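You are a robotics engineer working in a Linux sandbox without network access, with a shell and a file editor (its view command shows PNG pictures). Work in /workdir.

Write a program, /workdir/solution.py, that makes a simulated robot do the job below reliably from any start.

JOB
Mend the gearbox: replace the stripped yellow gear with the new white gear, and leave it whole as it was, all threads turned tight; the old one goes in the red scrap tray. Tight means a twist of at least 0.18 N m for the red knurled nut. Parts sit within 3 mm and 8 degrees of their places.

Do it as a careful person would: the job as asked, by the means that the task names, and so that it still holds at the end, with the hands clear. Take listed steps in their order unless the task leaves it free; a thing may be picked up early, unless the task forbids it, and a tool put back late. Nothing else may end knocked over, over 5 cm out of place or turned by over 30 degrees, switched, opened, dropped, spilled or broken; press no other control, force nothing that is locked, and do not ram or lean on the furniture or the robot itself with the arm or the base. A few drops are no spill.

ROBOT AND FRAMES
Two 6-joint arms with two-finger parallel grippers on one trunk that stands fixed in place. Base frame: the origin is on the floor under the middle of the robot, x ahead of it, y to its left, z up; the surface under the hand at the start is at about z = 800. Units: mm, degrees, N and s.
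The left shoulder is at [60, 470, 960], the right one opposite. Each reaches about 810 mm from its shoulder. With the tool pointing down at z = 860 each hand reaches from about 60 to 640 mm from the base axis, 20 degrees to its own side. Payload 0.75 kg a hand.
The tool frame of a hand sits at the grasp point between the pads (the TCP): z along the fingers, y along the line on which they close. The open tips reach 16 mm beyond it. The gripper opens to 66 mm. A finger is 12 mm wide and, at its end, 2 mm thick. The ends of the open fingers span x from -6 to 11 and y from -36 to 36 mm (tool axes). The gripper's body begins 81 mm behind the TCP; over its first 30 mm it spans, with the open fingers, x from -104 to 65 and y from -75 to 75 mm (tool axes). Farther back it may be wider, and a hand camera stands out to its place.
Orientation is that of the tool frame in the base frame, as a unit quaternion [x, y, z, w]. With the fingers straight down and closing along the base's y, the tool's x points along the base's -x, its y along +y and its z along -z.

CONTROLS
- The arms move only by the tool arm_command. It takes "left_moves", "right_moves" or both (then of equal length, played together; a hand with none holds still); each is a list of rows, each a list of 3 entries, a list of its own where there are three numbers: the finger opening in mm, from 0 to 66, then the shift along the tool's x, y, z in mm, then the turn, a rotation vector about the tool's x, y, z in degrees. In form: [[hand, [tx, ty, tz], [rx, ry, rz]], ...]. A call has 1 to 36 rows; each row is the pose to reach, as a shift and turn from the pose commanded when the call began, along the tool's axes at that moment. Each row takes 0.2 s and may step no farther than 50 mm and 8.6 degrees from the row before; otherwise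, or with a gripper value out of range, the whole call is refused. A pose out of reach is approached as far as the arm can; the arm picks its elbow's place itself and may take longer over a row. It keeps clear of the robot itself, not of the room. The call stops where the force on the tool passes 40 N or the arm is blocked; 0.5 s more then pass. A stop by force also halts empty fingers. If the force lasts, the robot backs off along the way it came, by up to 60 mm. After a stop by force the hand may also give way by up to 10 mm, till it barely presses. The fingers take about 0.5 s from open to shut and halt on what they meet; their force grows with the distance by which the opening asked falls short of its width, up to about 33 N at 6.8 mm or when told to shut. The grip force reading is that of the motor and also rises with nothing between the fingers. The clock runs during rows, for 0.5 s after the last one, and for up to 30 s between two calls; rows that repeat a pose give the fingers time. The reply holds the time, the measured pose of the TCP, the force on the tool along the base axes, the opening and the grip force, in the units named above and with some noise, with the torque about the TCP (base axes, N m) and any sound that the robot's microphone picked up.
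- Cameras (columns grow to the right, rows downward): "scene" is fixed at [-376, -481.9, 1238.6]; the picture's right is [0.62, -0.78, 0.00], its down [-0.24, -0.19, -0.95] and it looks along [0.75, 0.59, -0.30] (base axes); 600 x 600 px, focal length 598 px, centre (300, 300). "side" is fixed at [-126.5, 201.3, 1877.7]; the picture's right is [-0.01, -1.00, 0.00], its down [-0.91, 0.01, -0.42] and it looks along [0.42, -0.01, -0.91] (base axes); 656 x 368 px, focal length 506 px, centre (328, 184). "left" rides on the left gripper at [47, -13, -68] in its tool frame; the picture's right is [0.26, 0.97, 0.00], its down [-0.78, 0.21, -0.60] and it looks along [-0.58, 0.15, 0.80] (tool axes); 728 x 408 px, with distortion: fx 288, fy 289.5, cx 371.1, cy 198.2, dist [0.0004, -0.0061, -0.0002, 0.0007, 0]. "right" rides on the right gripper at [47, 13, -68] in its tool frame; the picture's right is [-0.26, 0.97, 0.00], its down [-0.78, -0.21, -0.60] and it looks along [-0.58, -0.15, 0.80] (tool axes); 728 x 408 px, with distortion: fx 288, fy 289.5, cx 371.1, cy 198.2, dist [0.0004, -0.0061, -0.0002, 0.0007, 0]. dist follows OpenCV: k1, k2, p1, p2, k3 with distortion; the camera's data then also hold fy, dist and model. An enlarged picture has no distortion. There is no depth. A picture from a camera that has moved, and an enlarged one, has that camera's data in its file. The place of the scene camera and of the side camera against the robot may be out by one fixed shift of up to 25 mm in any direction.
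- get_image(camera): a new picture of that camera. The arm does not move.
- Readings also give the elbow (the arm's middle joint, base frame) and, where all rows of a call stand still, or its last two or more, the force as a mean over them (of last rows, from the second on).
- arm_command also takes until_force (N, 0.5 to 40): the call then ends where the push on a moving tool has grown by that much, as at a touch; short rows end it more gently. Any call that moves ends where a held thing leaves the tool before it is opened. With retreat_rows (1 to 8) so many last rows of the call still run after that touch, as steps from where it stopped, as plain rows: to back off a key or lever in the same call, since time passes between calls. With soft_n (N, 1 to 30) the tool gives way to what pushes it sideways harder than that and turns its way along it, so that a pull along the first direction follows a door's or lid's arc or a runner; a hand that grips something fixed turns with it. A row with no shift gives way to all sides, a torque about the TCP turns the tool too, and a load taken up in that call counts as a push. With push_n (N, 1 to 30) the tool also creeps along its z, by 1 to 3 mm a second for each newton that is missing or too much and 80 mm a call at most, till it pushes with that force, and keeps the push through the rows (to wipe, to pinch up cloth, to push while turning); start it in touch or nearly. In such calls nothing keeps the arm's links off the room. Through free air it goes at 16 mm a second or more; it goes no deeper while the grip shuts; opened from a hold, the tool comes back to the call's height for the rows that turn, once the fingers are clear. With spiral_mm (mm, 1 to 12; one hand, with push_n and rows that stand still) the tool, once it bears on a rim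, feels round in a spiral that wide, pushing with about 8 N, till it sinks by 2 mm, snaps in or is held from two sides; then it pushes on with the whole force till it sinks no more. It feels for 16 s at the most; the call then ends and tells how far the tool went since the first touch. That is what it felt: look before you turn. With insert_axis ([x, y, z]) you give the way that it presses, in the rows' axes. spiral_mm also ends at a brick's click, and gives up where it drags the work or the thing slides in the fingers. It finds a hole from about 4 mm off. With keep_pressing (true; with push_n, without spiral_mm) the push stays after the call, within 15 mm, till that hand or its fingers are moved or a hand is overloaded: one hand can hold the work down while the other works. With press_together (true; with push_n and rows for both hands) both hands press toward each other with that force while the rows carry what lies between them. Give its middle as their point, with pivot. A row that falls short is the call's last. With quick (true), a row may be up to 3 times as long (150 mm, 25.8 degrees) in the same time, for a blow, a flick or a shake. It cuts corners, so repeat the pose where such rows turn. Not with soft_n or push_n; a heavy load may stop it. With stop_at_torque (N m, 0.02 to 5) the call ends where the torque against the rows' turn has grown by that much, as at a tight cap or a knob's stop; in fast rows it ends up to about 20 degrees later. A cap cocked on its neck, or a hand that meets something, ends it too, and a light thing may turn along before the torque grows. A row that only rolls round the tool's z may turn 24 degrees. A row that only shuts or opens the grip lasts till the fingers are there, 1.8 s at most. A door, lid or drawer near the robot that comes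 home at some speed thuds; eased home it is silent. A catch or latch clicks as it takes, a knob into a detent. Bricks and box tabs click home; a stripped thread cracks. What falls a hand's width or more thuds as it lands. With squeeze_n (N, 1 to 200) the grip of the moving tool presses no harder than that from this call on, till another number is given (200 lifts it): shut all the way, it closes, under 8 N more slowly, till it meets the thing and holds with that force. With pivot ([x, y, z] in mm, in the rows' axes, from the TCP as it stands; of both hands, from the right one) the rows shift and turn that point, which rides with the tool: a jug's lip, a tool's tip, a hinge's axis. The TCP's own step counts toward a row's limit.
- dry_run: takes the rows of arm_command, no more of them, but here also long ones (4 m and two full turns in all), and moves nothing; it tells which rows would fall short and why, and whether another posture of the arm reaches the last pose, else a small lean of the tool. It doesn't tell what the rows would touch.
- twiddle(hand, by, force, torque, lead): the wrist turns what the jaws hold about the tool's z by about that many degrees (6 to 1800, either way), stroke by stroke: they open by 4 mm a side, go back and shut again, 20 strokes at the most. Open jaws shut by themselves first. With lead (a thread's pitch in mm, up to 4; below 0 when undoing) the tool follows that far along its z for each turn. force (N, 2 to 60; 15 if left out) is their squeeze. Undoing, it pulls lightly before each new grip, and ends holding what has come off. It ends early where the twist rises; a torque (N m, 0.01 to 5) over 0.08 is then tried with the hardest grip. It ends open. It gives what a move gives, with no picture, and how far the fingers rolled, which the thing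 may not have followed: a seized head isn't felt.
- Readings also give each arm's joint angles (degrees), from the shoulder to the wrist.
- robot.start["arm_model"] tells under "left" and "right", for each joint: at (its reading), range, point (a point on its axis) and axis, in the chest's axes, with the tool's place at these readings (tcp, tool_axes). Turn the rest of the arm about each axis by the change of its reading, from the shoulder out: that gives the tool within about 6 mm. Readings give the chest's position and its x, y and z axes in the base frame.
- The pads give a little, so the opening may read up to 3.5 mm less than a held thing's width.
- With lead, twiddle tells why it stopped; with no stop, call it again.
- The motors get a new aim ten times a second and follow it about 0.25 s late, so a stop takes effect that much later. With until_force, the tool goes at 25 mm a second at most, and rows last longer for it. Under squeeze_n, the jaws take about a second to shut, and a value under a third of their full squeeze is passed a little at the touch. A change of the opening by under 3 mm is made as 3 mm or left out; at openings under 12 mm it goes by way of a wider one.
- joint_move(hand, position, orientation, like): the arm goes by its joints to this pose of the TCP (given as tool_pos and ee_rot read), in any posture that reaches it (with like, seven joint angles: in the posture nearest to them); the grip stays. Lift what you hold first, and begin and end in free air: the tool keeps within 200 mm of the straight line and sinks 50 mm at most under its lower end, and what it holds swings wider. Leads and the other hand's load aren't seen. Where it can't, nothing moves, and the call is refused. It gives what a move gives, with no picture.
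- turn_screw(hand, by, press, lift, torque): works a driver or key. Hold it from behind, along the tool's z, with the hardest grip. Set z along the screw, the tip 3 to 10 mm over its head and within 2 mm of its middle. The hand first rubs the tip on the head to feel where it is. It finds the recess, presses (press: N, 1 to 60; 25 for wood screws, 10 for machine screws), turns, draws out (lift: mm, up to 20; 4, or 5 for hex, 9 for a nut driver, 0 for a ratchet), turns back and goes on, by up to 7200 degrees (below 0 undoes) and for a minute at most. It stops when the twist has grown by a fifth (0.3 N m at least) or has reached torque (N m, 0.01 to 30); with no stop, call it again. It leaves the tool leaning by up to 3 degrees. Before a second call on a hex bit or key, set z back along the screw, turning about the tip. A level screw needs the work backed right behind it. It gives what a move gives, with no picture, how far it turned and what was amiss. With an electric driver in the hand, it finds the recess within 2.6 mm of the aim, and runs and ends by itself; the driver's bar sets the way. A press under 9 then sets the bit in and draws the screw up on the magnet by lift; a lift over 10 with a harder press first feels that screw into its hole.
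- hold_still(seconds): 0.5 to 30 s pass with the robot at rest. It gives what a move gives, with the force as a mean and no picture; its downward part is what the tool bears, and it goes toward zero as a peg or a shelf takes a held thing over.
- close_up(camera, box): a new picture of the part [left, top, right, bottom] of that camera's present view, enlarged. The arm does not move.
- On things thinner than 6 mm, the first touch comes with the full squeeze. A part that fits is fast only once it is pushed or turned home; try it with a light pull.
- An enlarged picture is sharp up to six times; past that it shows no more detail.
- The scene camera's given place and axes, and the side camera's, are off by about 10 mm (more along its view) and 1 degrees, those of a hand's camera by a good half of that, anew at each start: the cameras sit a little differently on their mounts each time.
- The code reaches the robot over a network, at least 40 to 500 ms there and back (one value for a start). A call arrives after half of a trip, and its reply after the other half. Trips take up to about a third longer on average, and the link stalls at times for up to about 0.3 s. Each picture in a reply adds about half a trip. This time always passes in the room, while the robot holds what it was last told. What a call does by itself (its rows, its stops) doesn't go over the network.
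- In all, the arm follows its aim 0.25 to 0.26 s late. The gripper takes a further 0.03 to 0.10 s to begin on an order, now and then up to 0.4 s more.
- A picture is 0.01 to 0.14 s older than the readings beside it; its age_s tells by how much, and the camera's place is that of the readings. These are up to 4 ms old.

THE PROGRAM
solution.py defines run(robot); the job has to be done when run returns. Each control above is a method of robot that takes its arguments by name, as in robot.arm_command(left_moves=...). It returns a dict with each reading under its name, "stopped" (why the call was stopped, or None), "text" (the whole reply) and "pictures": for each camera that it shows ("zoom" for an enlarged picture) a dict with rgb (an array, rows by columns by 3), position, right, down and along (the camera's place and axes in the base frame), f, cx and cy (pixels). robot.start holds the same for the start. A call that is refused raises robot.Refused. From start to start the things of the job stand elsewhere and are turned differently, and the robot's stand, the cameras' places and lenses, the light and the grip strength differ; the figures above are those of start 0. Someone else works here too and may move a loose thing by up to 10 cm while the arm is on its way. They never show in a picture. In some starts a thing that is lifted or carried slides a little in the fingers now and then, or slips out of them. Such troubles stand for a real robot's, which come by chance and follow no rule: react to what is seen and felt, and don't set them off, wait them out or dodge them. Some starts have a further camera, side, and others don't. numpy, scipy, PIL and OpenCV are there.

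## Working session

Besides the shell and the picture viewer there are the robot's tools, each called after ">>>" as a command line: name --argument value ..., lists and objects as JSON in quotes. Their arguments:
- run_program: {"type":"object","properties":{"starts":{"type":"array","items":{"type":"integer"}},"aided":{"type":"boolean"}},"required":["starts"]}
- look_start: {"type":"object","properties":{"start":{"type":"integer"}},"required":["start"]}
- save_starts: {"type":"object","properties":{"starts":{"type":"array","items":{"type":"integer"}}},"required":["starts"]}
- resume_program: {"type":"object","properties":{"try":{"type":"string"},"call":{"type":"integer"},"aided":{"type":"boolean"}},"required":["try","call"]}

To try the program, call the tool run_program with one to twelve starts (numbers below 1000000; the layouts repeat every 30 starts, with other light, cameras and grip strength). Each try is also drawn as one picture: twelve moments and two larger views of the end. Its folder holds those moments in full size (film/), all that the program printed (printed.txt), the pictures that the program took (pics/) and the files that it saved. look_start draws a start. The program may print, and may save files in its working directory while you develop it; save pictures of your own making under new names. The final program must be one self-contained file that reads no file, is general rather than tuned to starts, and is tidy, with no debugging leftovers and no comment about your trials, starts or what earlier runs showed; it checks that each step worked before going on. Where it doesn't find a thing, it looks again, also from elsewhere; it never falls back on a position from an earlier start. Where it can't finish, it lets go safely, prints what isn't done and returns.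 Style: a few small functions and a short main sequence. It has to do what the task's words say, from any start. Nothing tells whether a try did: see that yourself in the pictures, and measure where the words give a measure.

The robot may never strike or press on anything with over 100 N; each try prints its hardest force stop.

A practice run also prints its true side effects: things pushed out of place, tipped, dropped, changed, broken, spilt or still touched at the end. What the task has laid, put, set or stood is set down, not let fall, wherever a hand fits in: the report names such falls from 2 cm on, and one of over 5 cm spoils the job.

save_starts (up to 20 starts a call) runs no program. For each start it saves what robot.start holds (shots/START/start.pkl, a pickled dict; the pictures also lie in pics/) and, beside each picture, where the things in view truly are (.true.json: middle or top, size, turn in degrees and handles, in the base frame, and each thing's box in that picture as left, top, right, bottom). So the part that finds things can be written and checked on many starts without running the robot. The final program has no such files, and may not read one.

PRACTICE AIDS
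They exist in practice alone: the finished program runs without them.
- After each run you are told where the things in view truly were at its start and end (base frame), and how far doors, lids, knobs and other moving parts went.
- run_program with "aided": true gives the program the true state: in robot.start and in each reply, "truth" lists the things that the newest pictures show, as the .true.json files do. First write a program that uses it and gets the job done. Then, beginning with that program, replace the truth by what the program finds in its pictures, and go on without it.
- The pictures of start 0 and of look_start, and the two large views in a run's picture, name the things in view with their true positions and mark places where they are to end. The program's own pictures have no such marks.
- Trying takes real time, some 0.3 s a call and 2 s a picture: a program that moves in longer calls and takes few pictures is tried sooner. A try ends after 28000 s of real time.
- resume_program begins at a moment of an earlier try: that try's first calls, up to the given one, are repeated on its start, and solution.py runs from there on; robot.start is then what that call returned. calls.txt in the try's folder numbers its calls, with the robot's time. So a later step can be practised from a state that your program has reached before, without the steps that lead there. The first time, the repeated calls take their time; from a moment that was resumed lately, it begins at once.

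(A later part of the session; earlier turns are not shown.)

```bash
cd /workdir && ls runs | tail -15 && cp -r src dev/src_v14 && wc -l src/* && cat src/e_job.py
```

```text
032_start224
032_start227
032_start228
033_start241
033_start244
033_start247
033_start253
033_start257
033_start260
033_start262
033_start263
033_start264
033_start265
033_start266
033_start269
  153 src/a_geo.py
  115 src/b_parts.py
  183 src/c_see.py
  253 src/d_arm.py
  590 src/e_job.py
   97 src/z_debug.py
 1391 total


# ---------------------------------------------------------------- the bench and finding things on it

class Bench:
    """Where the things were last seen."""

    def __init__(self, robot):
        self.arms = [Arm(robot, 'left'), Arm(robot, 'right')]
        self.loose = {}
        self.mounted = {name: KINDS[name].seat for name in ('black', 'yellow', 'blue', 'bar', 'nut')}
        self.board, self.ends = None, []      # ends: how far the free mat goes on beyond the board, either way
        self.taken = []                       # spots that turned out not to be free

    def place(self, name):
        return self.loose['housing'] @ self.mounted[name] if name in self.mounted else self.loose[name]

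    def put(self, name, place):
        """Note that a part is off its shaft, and where."""
        self.mounted.pop(name, None)
        self.loose[name] = place

    def mount(self, name, height=0.0):
        """Note that a part is on its shaft, and how high over its seat."""
        self.loose.pop(name, None)
        self.mounted[name] = up(height) @ KINDS[name].seat

    def height(self, name):
        return self.mounted[name][2, 3] - KINDS[name].seat[2, 3]

    def holder(self):
        return next((arm for arm in self.arms if arm.load), None)

    def call(self, arm):
        """Make room for an arm."""
        for other in self.arms:
            if other is not arm:
                other.rest()
        return arm

    def gearbox(self):
        shape = Shape().add(KINDS['housing'].shape, np.eye(4))
        for name, place in self.mounted.items():
            part = KINDS[name].shape
            shape.add(part if name == 'bar' else Shape(*part.solids), place)
        return shape

    def obstacles(self, but):
        """Points on all that a hand or a part must keep clear of."""
        points = [apply(self.place(name), KINDS[name].shape.edges[::3, :3])
                  for name in [*self.loose, *self.mounted] if name != but]
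        wall = lattice(self.ends, span(120, 15), np.arange(0, 280, 15))
        return np.concatenate(points + [apply(self.board, wall)])

    def within(self, place):
        """Whether a place lies in the stretch of the bench where the job is done."""
        x, y, _ = apply(inv(self.board), place[:3, 3])
        return self.ends[0] + 25 < x < self.ends[1] - 25 and -190 < y < 112

    def ground(self, place):
        """The height of the board or the mat under a place."""
        return BOARD_Z - BOARD_THICKNESS * (beyond(KINDS['board'], apply(inv(self.board), place[:3, 3])) > 0)


def nearest_yaw(spot, kind, last):
    """A colour spot turned, as far as the thing's symmetry allows, like the thing's last place."""
    return spot @ spin(180 * round(wrap(yaw_of(last) - yaw_of(spot)) / 180) if not kind.pitch else yaw_of(last))


def fit_gearbox(bench, arm, view, guess, half):
    shifts = lattice(span(half, half / 8), span(half, half / 8), span(0.7 * half, 3))
    places, tilt = [guess @ spin(yaw) for yaw in span(half / 2, 2)], 1 if arm.levelled else 4
    return find([view], bench.gearbox(), places, shifts, (10, 10, 10, tilt, tilt, 4))


def sight_housing(bench, arm, view, guess):
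    """Fit the gearbox near a guess and level the arm by it."""
    share, place = fit_gearbox(bench, arm, view, guess, 16)
    if share < 0.55:
        return False
    place = arm.level(place)
    bench.loose['housing'] = flat(*apply(place, (0, 0, 70))[:2], BOARD_Z, yaw_of(place))
    return True


def sight(bench, arm, view, name, near, radius):
    """Find a thing that stands within a radius of a place, by its colour and then by its edges."""
    kind = KINDS[name]
    for score, spot in colour_spots([view], kind, near[2, 3], near, radius):
        spot = nearest_yaw(spot, kind, near)
        if name == 'housing':
            if sight_housing(bench, arm, view, facing_blue(view, spot) if 'blue' in bench.mounted else spot):
                return True
        elif name == 'tray':
            if score > 0.95:
                bench.loose[name] = spot
                return True
        elif score > 0.5:
            shifts = lattice(span(6 if kind.pitch else 40, 1), span(6, 1), span(9, 3)) @ spot[:3, :3].T
            share, place = measure(arm, view, kind, [spot], shifts, 2)
            if share > 0.45:
                bench.loose[name] = flat(*place[:3, 3], yaw_of(place))
                return True
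    return False


def facing_blue(view, spot):
    """A colour spot of the housing, turned so that its x axis points to the blue gear."""
    blue = [view.colours(apply(spot, lattice(x + span(25, 2), span(30, 2), 58)))['blue'].sum() for x in (35, -35)]
    return spot @ spin(180 * (blue[1] > blue[0]))


def candidates(bench, name, views):
    """The places on the bench that look most like a thing in any of some views."""
    spots = [spot for view in views for spot in colour_spots([view], KINDS[name], BOARD_Z, bench.board, 600)]
    return sorted((spot for spot in spots if bench.within(spot[1])), key=lambda spot: -spot[0])


def look_at(bench, arm, name, spot):
    """Have a closer look at a spot for a thing."""
    viewpoint = arm.facing(up(20) @ spot, 260 if name in ('housing', 'tray') else 200)
    return sight(bench, arm, arm.look(viewpoint), name, spot, 50)


def make_sure(bench, arm, name, views):
    """Go and look at what looks like a thing in some views."""
    return any(look_at(bench, arm, name, nearest_yaw(spot, KINDS[name], bench.loose.get(name, spot)))
               for _, spot in candidates(bench, name, views)[:2])


def hunt(bench, name, arms=None):
    """Look for a thing from more and more viewpoints."""
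    last = bench.loose.get(name, bench.board)
    for arm in arms or [bench.holder()] * bool(bench.holder()) or sorted(bench.arms, key=lambda a: -a.slack(last @ DOWN)):
        viewpoints = [arm.facing(last, 300, yaw) for yaw in (0, -50 * arm.sign)]
        for viewpoint in viewpoints + [arm.overview(pitch, y) for y in (170, 20) for pitch in PITCHES]:
            if make_sure(bench, arm, name, [bench.call(arm).look(viewpoint)]):
                return
    raise Stuck(f'the {name} cannot be found')


def bare_stretch(board, views, way):
    """From where to where, along the board, the mat shows across its whole width beyond one of its ends."""
    near = sorted(views, key=lambda view: norm(view.at[:3, 3] - apply(board, (300 * way, 0, 0))))[:3]
    xs = way * np.arange(260, 700, 5)
    lines = apply(board, lattice(xs, span(80, 5), -BOARD_THICKNESS)).reshape(len(xs), -1, 3)
    bare = np.any([view.colours(lines)['mat'] for view in near], 0).mean(1) > 0.85
    if not bare[:20].any():
        return 305 * way, 315 * way
    first = np.argmax(bare)
    return xs[first], xs[first + np.argmin(np.r_[bare[first:], False]) - 1]


def map_board(bench, views):
    """Find the board, and how far the mat is clear beyond each end."""
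    boards = colour_spots(views, KINDS['board'], BOARD_Z, flat(350, 0, 0), 300)
    if not boards:
        raise Stuck('the board cannot be found')
    edges, ends = np.transpose([bare_stretch(boards[0][1], views, way) for way in (-1, 1)])
    bench.board, bench.ends = boards[0][1] @ pose((edges.mean(), 0, 0)), ends - edges.mean()


def align(bench, arm):
    """Correct the hand's yaw: seen from a second place, the housing has to stand where it stood."""
    first, start = bench.place('housing'), arm.tool
    if sight(bench, arm, arm.look(pose((0, 120 * arm.sign, 0)) @ start), 'housing', first, 30):
        way, off = gap_between(start, arm.tool)[:3], gap_between(first, bench.place('housing'))[:3]
        arm.lean[2] += np.clip(np.degrees(np.cross(way, off)[2] / (way @ way)), -8, 8)
        bench.loose['housing'] = pose(start[:3, 3]) @ spin(arm.lean[2]) @ pose(-start[:3, 3]) @ first


def survey(bench):
    """Calibrate both arms and map the board with what stands on it."""
    views, housing = [], None
    for arm in bench.arms:
        shots = [bench.call(arm).shot(arm.overview(pitch)) for pitch in PITCHES]
        arm.calibrate(shots)
        rough = views + [arm.view(shot) for shot in shots]
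        map_board(bench, rough)
        if not make_sure(bench, arm, 'housing', rough):
            hunt(bench, 'housing', [arm])
        align(bench, arm)
        if views:       # both arms are to see the housing in the same place
            arm.shift[:2] = gap_between(bench.place('housing'), housing)[:2].clip(-25, 25)
        housing = bench.loose['housing'] = pose(arm.shift * [1, 1, 0]) @ bench.place('housing')
        views += [arm.view(shot) for shot in shots]
    map_board(bench, views)
    for name in ('tray', 'white'):
        score, bench.loose[name] = (candidates(bench, name, views) or [(0, bench.board)])[0]
        if score < 1:
            hunt(bench, name)
    return True


# ---------------------------------------------------------------- choosing hands, grips and spots

Goal = namedtuple('Goal', 'what place')       # what: 'seat', 'tray' or 'ground'


def headroom(bench, name, place):
    """How far the hand must be able to lift a part from a place."""
    above = (inv(bench.place('housing')) @ place)[:3, 3]
    return max(96 - above[2], 15) if norm(above[:2]) < 40 else 30


def best_turn(bench, arm, name, place, grip, obstacles):
    """The cost and the tool pose of the best way to hold a part at a place; a round part may be turned by whole teeth."""
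    kind, best = KINDS[name], (np.inf, None)
    hand, lift = hand_shape(kind.width + 19), up(headroom(bench, name, place))
    for yaw in range(0, 360, 30) if kind.pitch else (0,):
        tool = place @ spin(yaw) @ grip
        slack, roll = arm.slack(lift @ tool), abs(wrap(yaw_of(tool @ DOWN) - arm.heading(tool)))
        room = hand.clearance(apply(inv(tool), obstacles)) if 1 < slack < 350 and roll < 165 else 0
        if room > 5:
            cost = 100 / (room - 3) + 40 / min(slack, 40) + tilt_of(tool @ DOWN) / 4 + (roll / 100) ** 2
            best = min(best, (cost, tool), key=lambda b: b[0])
    return best


def ways_to_hold(bench, name, place, obstacles):
    """Cost, tool pose, arm and grip for each arm and grip that can have a part at a place."""
    for some in KINDS[name].grips:
        ways = [(*best_turn(bench, arm, name, place, grip, obstacles), arm, grip) for arm in bench.arms for grip in some]
        if ways := [way for way in ways if way[0] < np.inf]:
            break
    return ways


def ways_to_start(bench, name, obstacles):
    arm = bench.holder()
    return [(0, arm.tool, arm, inv(arm.held))] if arm else ways_to_hold(bench, name, bench.place(name), obstacles)


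def route(bench, name, ways, place, obstacles):
    """The cheapest of some ways to hold a part that also serves at another place: cost, tool pose and arm."""
    routes = [(cost + best_turn(bench, arm, name, place, grip, obstacles)[0], tool, arm) for cost, tool, arm, grip in ways]
    return min(routes, key=lambda r: r[0], default=(np.inf, None, None))


def free_spots(bench, name, obstacles):
    """Places where a part would lie flat and apart, each with a cost; the roomy ones near the housing come first."""
    kind, spots, obstacles = KINDS[name], [], np.r_[obstacles, [bench.place('tray')[:3, 3]]]
    for yaw in (0,) if kind.pitch else (0, 90, 180, 270):
        along, across, _ = np.abs(apply(spin(yaw), kind.size))
        for x, y, _ in lattice(np.arange(bench.ends[0] + SWEEP, bench.ends[1] - SWEEP, 12), span(84 - across, 12), 0):
            spot = bench.board @ flat(x, y, 0, yaw)
            spot[2, 3] = bench.ground(spot)
            room = beyond(kind, apply(inv(spot), obstacles)).min()
            if room > 12 and abs(abs(x) - 300) > along + 14 and all(norm(gap_between(spot, m)) > 20 for m in bench.taken):
                way, to_end = norm(spot[:2, 3] - bench.place('housing')[:2, 3]), np.abs(bench.ends - x).min() + along
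                spots.append((way / 60 + 8 * (room < 24) + max(200 - to_end, 0) / 10, spot))
    return sorted(spots, key=lambda spot: spot[0])


def ground_goal(bench, name, onward=None):
    """A good spot to put a part on; with `onward`, one from which a hand can take it on to there."""
    obstacles = bench.obstacles(name)
    starts = ways_to_start(bench, name, obstacles)
    ends = ways_to_hold(bench, name, onward, obstacles) if onward is not None else []
    best, tried = (np.inf, None), 0
    for cost, spot in free_spots(bench, name, obstacles):
        if tried > 60 or cost > best[0]:
            break
        cost += route(bench, name, starts, spot, obstacles)[0]
        if onward is not None and cost < np.inf:
            cost += route(bench, name, ends, spot, obstacles)[0]
        best, tried = min(best, (cost, spot), key=lambda b: b[0]), tried + (cost < np.inf)
    if best[1] is None:
        raise Stuck(f'no hand can bring the {name} to a free spot')
    return Goal('ground', best[1])


# ---------------------------------------------------------------- handling parts

def lookout(arm, tool):
    """A pose back along a tool pose's axis, from which the camera sees what lies there; a held bar is turned across."""
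    across = np.copysign(90, wrap(yaw_of(tool @ DOWN) - arm.heading(tool))) if arm.load == 'bar' else 0
    return flat(*tool[:3, 3], -across) @ pose(turn=turn_of(tool)) @ up((TRAVEL_Z - tool[2, 3]) / tool[2, 2])


def check_housing(bench, arm, tool, leeway):
    """Look down on the gearbox from over a tool pose and measure it anew; too far off, it asks for a new plan."""
    view = arm.look(lookout(arm, tool))
    last = bench.place('housing')
    if not (sight_housing(bench, arm, view, last) or sight(bench, arm, view, 'housing', last, 130)):
        raise Missing('housing')
    if norm(gap_between(last, bench.place('housing'))) > leeway:
        raise Missing()
    return arm.view(view.shot)


def check_mounted(bench, arm, name, tool):
    """Measure how high over its seat a part sits on its shaft, from a second side if need be."""
    kind = KINDS[name]
    shifts = lattice(span(2, 1), span(2, 1), np.arange(-2, kind.tips[0] - kind.seat[2, 3] + 3, 1.5))
    for yaw in (0, 90):
        view = check_housing(bench, arm, tool @ spin(yaw), 25)
        seat = bench.place('housing') @ kind.seat
        share, place = measure(arm, view, kind, [seat], shifts, 2)
        off = gap_between(seat, place)
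        if share > 0.45 and norm(off[:2]) < 3:
            if abs(off[2] - bench.height(name)) > 2.5:
                bench.mount(name, off[2])
            arm.travel(lookout(arm, tool))
            return off[2]
    bench.put(name, flat(*seat[:2, 3], BOARD_Z, yaw_of(seat)))
    raise Missing(name)


def reach_round(bench, arm, name, tool):
    """Bring the open fingers round a part, looking on the way; `tool` is the grip on it where it was last seen."""
    grip = inv(bench.place(name)) @ tool
    arm.opening = KINDS[name].width + 19
    if name in bench.mounted:
        check_mounted(bench, arm, name, tool)
    else:
        for near in (False, True):
            last = bench.place(name)
            if not sight(bench, arm, arm.look(up(35) @ last @ grip if near else lookout(arm, last @ grip)), name, last, 130):
                raise Missing(name)
            if norm(gap_between(last, bench.place(name))) > 25:
                raise Missing()
    tool = bench.place(name) @ grip
    arm.settle(arm.within_reach(up(min(20, headroom(bench, name, bench.place(name)))) @ tool), 2.5, 2)
    arm.settle(tool, 1.3)


def take(bench, arm, name, tool):
    """Grip a part and lift it clear."""
    reach_round(bench, bench.call(arm), name, tool)
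    place = bench.place(name)
    arm.grip(0)
    if abs(arm.width - KINDS[name].width) > 4:
        arm.grip(KINDS[name].width + 19)
        raise Missing()
    arm.hold(name, place)
    bench.put(name, place)
    clear = up(headroom(bench, name, place)) @ arm.tool
    arm.move(clear, 5, free=False)
    arm.settle(clear, 2.5, 2)


def holding_pose(bench, arm, place):
    tool = best_turn(bench, arm, arm.load, place, inv(arm.held), bench.obstacles(arm.load))[1]
    if tool is None:
        raise Missing()
    return tool


def rests_on(view, kind, place, goal, inner, outer):
    """Whether a band round a part's footprint shows the tray's floor, or bare board or mat, as its goal asks."""
    spots = lattice(span(100, 3), span(100, 3), 0)
    out = beyond(kind, spots)
    seen = {k: v.sum() for k, v in view.colours(apply(place, spots[(out > inner) & (out < outer)])).items()}
    colour = 'red' if goal.what == 'tray' else 'wood' if goal.place[2, 3] > BOARD_Z - BOARD_THICKNESS / 2 else 'mat'
    return seen[colour] >= 0.85 * sum(seen.values())


def set_down(bench, arm, goal):
    """Put the held part on the board, the mat or the tray's floor, and see that it lies there."""
    name, kind = arm.load, KINDS[arm.load]
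    tool = holding_pose(bench, arm, goal.place)
    places = [pose(shift) @ tool @ arm.held for shift in sorted(lattice(span(10, 5), span(10, 5), 0), key=norm)]
    view = arm.look(lookout(arm, tool))
    place = next((place for place in places if rests_on(view, kind, place, goal, -99, 8)), None)
    if place is None:
        bench.taken.append(goal.place)
        raise Missing('tray' if goal.what == 'tray' else None)
    tool = place @ inv(arm.held)
    arm.travel(up(28) @ tool)
    arm.move(up(-4) @ tool, 4, free=False)
    bench.put(name, up(goal.place[2, 3] - (arm.tool @ arm.held)[2, 3]) @ arm.release())
    arm.move(up(35) @ arm.tool, 8)
    view = arm.look()
    if not sight(bench, arm, view, name, bench.place(name), 40):
        raise Missing(name)
    if goal.what == 'tray' and not rests_on(view.block(bench.place(name), kind.shape.solids), kind, place, goal, 5, 14):
        raise Missing('tray')


def feel_past(arm, mark, push):
    """Lower the held part past a pose on its shaft, aiming at least `push` mm under it and feeling round at a touch."""
    bias = np.zeros(2)
    for k in range(12):
        probe = bias + (k > 3) * 0.3 * k * np.array([np.cos(2.4 * k), np.sin(2.4 * k)])
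        arm.move(pose((*probe, -push - 0.35 * k)) @ mark @ inv(arm.held), 1.5, free=False)
        off = gap_between(mark, arm.tool @ arm.held)
        if off[2] < 0:
            return True
        bias = (bias - 0.5 * (off[:2] - probe + bias)).clip(-4, 4)
    return False


def lower_on(arm, seat, lowest):
    """Lower the held part over the tips of its shafts and on down to a height; tells whether it went."""
    kind, hand = KINDS[arm.load], seat @ inv(arm.held)
    tips = np.subtract(kind.tips, kind.seat[2, 3])
    marks = [(max(tip - 2, lowest + 2), 2.5) for tip in tips] + [(z, 5) for z in np.arange(tips[-1] - 13, 12, -10)]
    arm.travel(up(tips[0] + 12) @ hand)
    arm.settle(up(tips[0] + 4) @ hand, 1.2)
    if not all(feel_past(arm, up(z) @ seat, push) for z, push in marks):
        arm.move(up(tips[0] + 12) @ hand, 4, free=False)
        return False
    arm.move(pose((*gap_between(hand, arm.tool)[:2] / 2, lowest - 3)) @ hand, 4, free=False)
    return True


def slip_on(bench, arm, goal):
    """Put the held part on its shaft, down to its seat or thread; if it has slid or won't go, put it down for a new grip."""
    name, lowest = arm.load, NUT_RISE * (arm.load == 'nut')
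    tool = holding_pose(bench, arm, goal.place)
    turn = inv(goal.place) @ tool @ arm.held
    check_housing(bench, arm, tool, 9)
    seat = bench.place('housing') @ KINDS[name].seat @ turn
    if norm(gap_between(arm.gripped, arm.held)[:3]) > 4.5 or not lower_on(arm, seat, lowest):
        set_down(bench, arm, ground_goal(bench, name, goal.place))
        raise Missing()
    arm.release()
    bench.mount(name, lowest)
    arm.move(up(headroom(bench, name, seat)) @ arm.tool, 8)
    if check_mounted(bench, arm, name, tool) > lowest + (1.7 if name == 'nut' else 2.5):
        raise Missing()


def goal_of(bench, name, what):
    if what == 'seat':
        return Goal(what, bench.place('housing') @ KINDS[name].seat)
    return Goal(what, up(TRAY_FLOOR) @ bench.place('tray')) if what == 'tray' else ground_goal(bench, name)


def carry(bench, name, what):
    """Carry a part to its goal, or else to a spot from which the other hand can; tells whether it is there."""
    goal, obstacles = goal_of(bench, name, what), bench.obstacles(name)
    starts = ways_to_start(bench, name, obstacles)
    if route(bench, name, starts, goal.place, obstacles)[0] == np.inf:
        goal = ground_goal(bench, name, goal.place)
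    _, tool, arm = route(bench, name, starts, goal.place, obstacles)
    if not arm.load:
        if goal.what == 'tray' and not look_at(bench, bench.call(arm), 'tray', bench.place('tray')):
            raise Missing('tray')
        take(bench, arm, name, tool)
    put_down = slip_on if goal.what == 'seat' else set_down
    put_down(bench, arm, goal if goal.what == 'ground' else goal_of(bench, name, what))
    return goal.what == what


def persist(bench, attempt, *args):
    """Repeat an attempt till it works, looking for whatever goes missing or slips from the fingers."""
    for _ in range(12):
        try:
            if attempt(bench, *args):
                return
        except Missing as missing:
            name, place = missing.name, missing.place
            if place is not None and norm(gap_between(goal_of(bench, name, 'seat').place, place)[:2]) < 5:
                bench.mount(name)
            elif name:
                if place is not None:
                    bench.put(name, flat(*place[:2, 3], BOARD_Z, yaw_of(place)))
                hunt(bench, name)
    raise Stuck('it does not work, try after try')


# ---------------------------------------------------------------- the nut

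NUT, NUT_GRIP = KINDS['nut'], grips(22, pad=0)[0]
STROKE = 290.0
TIGHT = 0.24        # N m: the twist asked for, with a margin for the reading's noise


def nut_pose(bench, arm, yaw):
    """The tool's pose on the nut: upright, or leaning a little where the arm is at full stretch."""
    tool = flat(*bench.place('nut')[:3, 3], yaw) @ NUT_GRIP
    lean = np.clip(np.degrees((5 - arm.slack(tool)) / WRIST), 0, 4)
    return pose(tool[:3, 3], apply(spin(arm.heading(tool)), (0, -lean, 0))) @ pose(turn=turn_of(tool))


def hand_on_nut(bench):
    """Bring open fingers round the nut, closing across the bar; returns their arm."""
    arm = max(bench.arms, key=lambda arm: arm.slack(bench.place('nut') @ NUT_GRIP))
    heading = arm.heading(bench.place('nut') @ NUT_GRIP)
    yaw = heading + wrap(yaw_of(bench.place('housing')) - heading, 180)
    if arm.slack(nut_pose(bench, arm, yaw)) < 0:
        raise Stuck('no hand reaches the nut')
    arm.opening = 40
    check_mounted(bench, bench.call(arm), 'nut', nut_pose(bench, arm, yaw))
    for height in (12, 2):
        arm.move(up(height) @ nut_pose(bench, arm, yaw), 8)
    return arm


def grip_nut(bench, arm, roll):
    """Open, roll the wrist to an angle, centre the fingers on the nut as the camera shows it, and shut them."""
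    arm.grip(40)
    if not arm.roll(roll - arm.q[5], stop_at_torque=0.25):
        raise Missing()
    last = bench.place('nut')
    share, place = measure(arm, arm.look(), NUT, [last], lattice(span(7, 1), span(7, 1), span(3, 1.5)), 2)
    if share < 0.45:
        raise Missing()
    bench.loose['housing'] = pose(gap_between(last, place)[:3] * [1, 1, 0]) @ bench.place('housing')
    arm.settle(nut_pose(bench, arm, yaw_of(arm.tool @ DOWN)), 1.2)
    arm.grip(0)
    if abs(arm.width - NUT.width) > 2:
        arm.grip(40)
        raise Missing()


def turn_nut(bench, arm, angle, step, **options):
    """Turn the nut with a new grip, keeping count of its height; tells whether it turned all the way."""
    grip_nut(bench, arm, -np.sign(angle) * STROKE / 2 - 15)
    before = arm.q[5]
    done = arm.roll(angle, step, **options)
    bench.mount('nut', np.clip(bench.height('nut') + (before - arm.q[5]) / 360 * NUT_LEAD, 0, NUT_RISE))
    return done


def lift_nut(bench, arm):
    """Lift the gripped nut a little, and keep it if the gearbox stays behind."""
    start, place = arm.tool, bench.place('nut')
    arm.hold('nut', place)
    bench.put('nut', place)
    arm.move(up(8) @ start, 2, free=False)
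    view = arm.look()
    share, housing = fit_gearbox(bench, arm, view, bench.place('housing'), 12)
    if share > 0.5 and gap_between(housing @ NUT.seat, arm.tool @ arm.held)[2] > NUT_RISE + 3:
        return True
    arm.move(start, 2, free=False)
    arm.release()
    bench.mount('nut', NUT_RISE - 0.4 * NUT_LEAD)
    return False


def unscrew(bench):
    """Break the nut loose and run it off; the last stroke spans the thread's end and keeps its grip."""
    if 'nut' not in bench.mounted:
        return True
    arm = hand_on_nut(bench)
    angle = max(NUT_RISE - bench.height('nut'), 0) / NUT_LEAD * 360 + STROKE / 2 - 25
    count = int(np.ceil(angle / STROKE))
    turn_nut(bench, arm, -25, 5)
    if all(turn_nut(bench, arm, -angle / count, 23, stop_at_torque=0.17) for _ in range(count)):
        return lift_nut(bench, arm)
    arm.grip(40)
    return False


def tighten(bench):
    """Run the nut down till it bears, then turn on in small steps; tells whether it is down and tight."""
    if 'nut' not in bench.mounted:
        persist(bench, carry, 'nut', 'seat')
    arm = hand_on_nut(bench)
    friction, best = np.mean(list(arm.twists(3))), [0, 0]
    count = int(NUT_RISE / NUT_LEAD * 360 / STROKE + 4)
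    if not all(turn_nut(bench, arm, STROKE, 9, stop_at_torque=0.12) for _ in range(count)):
        for k, twist in enumerate(arm.twists(9)):
            best = sorted(best + [twist - friction])[1:]
            if np.mean(best) > TIGHT + 0.008 * (9 - k):     # the margin shrinks, lest the housing be turned along
                break
    arm.grip(45)
    return np.mean(best) > TIGHT and check_mounted(bench, arm, 'nut', arm.tool) < 1.7


# ---------------------------------------------------------------- the job

def let_go(bench):
    """Set down what is still held and take the hands away."""
    for action in (lambda: bench.holder() and persist(bench, carry, bench.holder().load, 'ground'),
                   *[arm.rest for arm in bench.arms]):
        try:
            action()
        except (Stuck, Missing, bench.arms[0].robot.Refused) as error:
            print('could not clear away:', error)


def run(robot):
    bench = Bench(robot)
    steps = [('find the parts', survey), ('undo the nut', unscrew),
             ('put the nut aside', carry, 'nut', 'ground'), ('put the bar aside', carry, 'bar', 'ground'),
             ('put the blue gear aside', carry, 'blue', 'ground'), ('scrap the yellow gear', carry, 'yellow', 'tray'),
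             ('fit the white gear', carry, 'white', 'seat'), ('refit the blue gear', carry, 'blue', 'seat'),
             ('refit the bar', carry, 'bar', 'seat'), ('put the nut on', carry, 'nut', 'seat'), ('tighten the nut', tighten)]
    for k, (text, *step) in enumerate(steps):
        try:
            persist(bench, *step)
            print('done:', text)
        except (Stuck, robot.Refused) as error:
            print(f'stopped: {error}. Not done:', '; '.join(text for text, *_ in steps[k:]))
            break
    let_go(bench)
```

```bash
cd /workdir && awk '$1>=150 && $1<=265' runs/033_start260/log.txt | cut -c1-220 | head -150
```

```text
151   spots red 1.25[ 328 -298    0]
152   find -> nut 0.89 (327.5 -299.3 800.0 y151.2 t0.5) d[-0.5 -1.3  0.1]
152  done: put the nut aside
152  take bar left tool (390.8 4.2 898.2 y86.2 t5.0) 
157   find -> box 0.90 (391.2 6.1 809.6 y-92.1 t0.5) d[ 0.3 -0.   0.6]
157   level -> left lean [-2.9 -1.7  1.9] rise 1.4
157   find -> bar 0.96 (390.2 6.8 881.9 y-92.0 t0.5) d[-0.1  0.4  0.9]
157   check_mounted -> bar 0.9  
160   reach_round -> part (390.3 6.4 881.0 y-92.1 t0.0) tool (389.5 5.4 897.5 y88.0 t4.9) 
162   move err [-1.1  2.2 -5.1  0.9  0.6  0. ] F[-3.6  5.2 -3.1] M-0.01 w21.6 slack 17
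163  take -> F[  6.4 -10.6   1. ] M-0.00 w21.6
163  set_down bar ground (308.7 168.2 809.0 y-89.3 t0.0)
164   STOPPED stopped in row 7 (left hand): the held thing left the tool; the commanded pose is now the measured one
164   MISSING bar [('send', 565), ('command', 558)]
164  take bar left tool (390.2 4.5 898.2 y87.9 t5.0) 
165   find -> box 0.61 (390.1 6.2 808.4 y-92.0 t0.4) d[-0.1 -0.2 -0.6]
165   level -> left lean [-2.8 -2.1  1.9] rise 1.9
165   find -> bar 0.31 (391.2 7.0 883.9 y-96.5 t0.3) d[0.3 1.5 2.9]
167   find -> box 0.45 (391.5 5.6 809.5 y-92.1 t0.4) d[0.7 0.1 0.5]
167   spots slate 0.56[388   4  89]
167   find -> box 0.46 (391.5 5.6 809.5 y-92.1 t0.4) d[3.5 1.6 0.5]
167   MISSING housing [('check_mounted', 1001), ('check_housing', 990)]
167  hunt housing
173   candidates -> housing 0.77[392   6  89]
175   spots slate 0.73[394   6  89]
175   find -> box 0.53 (391.3 5.3 809.5 y-92.0 t0.1) d[-2.7 -0.7  0.5]
175   look_at -> housing False (390.9 5.5 809.0 y-92.0 t0.0) 
178   candidates -> housing 0.63[394   8  89]
181   spots slate 0.73[394   6  89]
181   find -> box 0.51 (391.4 5.1 809.6 y-92.0 t0.2) d[-2.6 -0.9  0.6]
181   look_at -> housing False (390.9 5.5 809.0 y-92.0 t0.0) 
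184   candidates -> housing 0.51[380  10  89]
187   spots slate 0.76[392   6  89]
187   find -> box 0.55 (391.4 5.2 809.7 y-92.0 t0.5) d[-0.6 -0.8  0.7]
187   look_at -> housing False (390.9 5.5 809.0 y-92.0 t0.0) 
190   candidates -> housing 0.67[386   8  87]
193   spots slate 0.77[392   6  89]
193   find -> box 0.50 (391.6 5.4 809.5 y-92.0 t0.2) d[-0.4 -0.6  0.5]
193   look_at -> housing False (390.9 5.5 809.0 y-92.0 t0.0) 
196   candidates -> housing 
198   candidates -> housing 0.54[384   8  89]
201   spots slate 0.77[392   6  89]
201   find -> box 0.50 (391.4 5.2 809.3 y-92.0 t0.1) d[-0.6 -0.8  0.3]
201   look_at -> housing False (390.9 5.5 809.0 y-92.0 t0.0) 
204   candidates -> housing 0.70[384   8  89]
207   spots slate 0.77[392   6  89]
207   find -> box 0.50 (391.7 5.3 809.6 y-92.1 t0.1) d[-0.3 -0.7  0.6]
207   look_at -> housing False (390.9 5.5 809.0 y-92.0 t0.0) 
210   candidates -> housing 0.56[392   6  87]
213   spots slate 0.75[394   6  89]
213   find -> box 0.48 (391.4 5.2 809.4 y-92.0 t0.1) d[-2.6 -0.8  0.4]
213   look_at -> housing False (390.9 5.5 809.0 y-92.0 t0.0) 
218   candidates -> housing 0.78[392   4  89]
221   spots slate 0.73[394   4  89]
221   find -> box 0.50 (391.7 5.6 809.1 y-91.9 t0.1) d[-2.3  1.6  0.1]
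221   look_at -> housing False (390.9 5.5 809.0 y-92.0 t0.0) 
224   candidates -> housing 0.67[394   2  87]
227   spots slate 0.71[394   4  89]
227   find -> box 0.49 (391.1 5.5 809.0 y-91.9 t0.2) d[-2.9  1.5 -0. ]
227   look_at -> housing False (390.9 5.5 809.0 y-92.0 t0.0) 
230   candidates -> housing 0.57[388   6  87]
233   spots slate 0.77[394   4  89]
233   find -> box 0.57 (391.5 5.5 808.9 y-92.0 t0.9) d[-2.5  1.5 -0.1]
233   level -> left lean [-2.1 -2.7  1.9] rise 1.5
233   look_at -> housing True (394.9 5.1 809.0 y-92.0 t0.0) 
233  hunt -> (394.9 5.1 809.0 y-92.0 t0.0)
233  take bar left tool (394.8 4.3 898.3 y88.0 t10.0) 
236   find -> box 0.52 (392.9 4.8 807.6 y-92.4 t0.8) d[-2.  -0.3 -1.4]
236   spots slate 0.38[392  -2  87]
236   find -> box 0.52 (392.9 4.8 807.5 y-92.4 t0.8) d[ 0.9  6.8 -1.5]
236   MISSING housing [('check_mounted', 1001), ('check_housing', 990)]
236  hunt housing
239   move err [  2.9   4.2 -14.8  -1.3   0.5   0.1] F[ 8.5 11.8  5.9] M-0.01 w44.1 slack 6
241   candidates -> housing 0.79[392   6  89]
243   spots slate 0.74[394   6  89]
243   find -> box 0.53 (391.3 4.9 809.5 y-91.9 t0.2) d[-2.7 -1.1  0.5]
243   look_at -> housing False (394.9 5.1 809.0 y-92.0 t0.0) 
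246   candidates -> housing 0.62[394   8  89]
249   spots slate 0.71[394   6  89]
249   find -> box 0.53 (391.6 5.1 809.5 y-91.9 t0.2) d[-2.4 -0.9  0.5]
249   look_at -> housing False (394.9 5.1 809.0 y-92.0 t0.0) 
252   candidates -> housing 0.49[380  10  89]
255   spots slate 0.75[392   6  89]
255   find -> box 0.60 (391.5 5.2 809.4 y-92.0 t0.4) d[-0.5 -0.8  0.4]
255   level -> right lean [-1.3  1.4  1.1] rise -2.2
255   look_at -> housing True (392.7 5.7 809.0 y-92.0 t0.0) 
255  hunt -> (392.7 5.7 809.0 y-92.0 t0.0)
255  take bar left tool (392.6 3.8 898.2 y88.0 t5.0) 
260   find -> box 0.55 (393.2 4.7 808.7 y-92.0 t0.7) d[ 0.5 -1.1 -0.3]
260   spots slate 0.39[394 -10  87]
260   find -> box 0.55 (393.2 4.7 808.7 y-92.1 t0.7) d[-0.8 14.7 -0.3]
260   MISSING housing [('check_mounted', 1001), ('check_housing', 990)]
260  hunt housing
263   move err [  1.    6.  -16.   -1.6   0.5  -0. ] F[ 7.7 12.7  6.3] M0.05 w44.1 slack 3
265   candidates -> housing 0.78[394   6  89]
```

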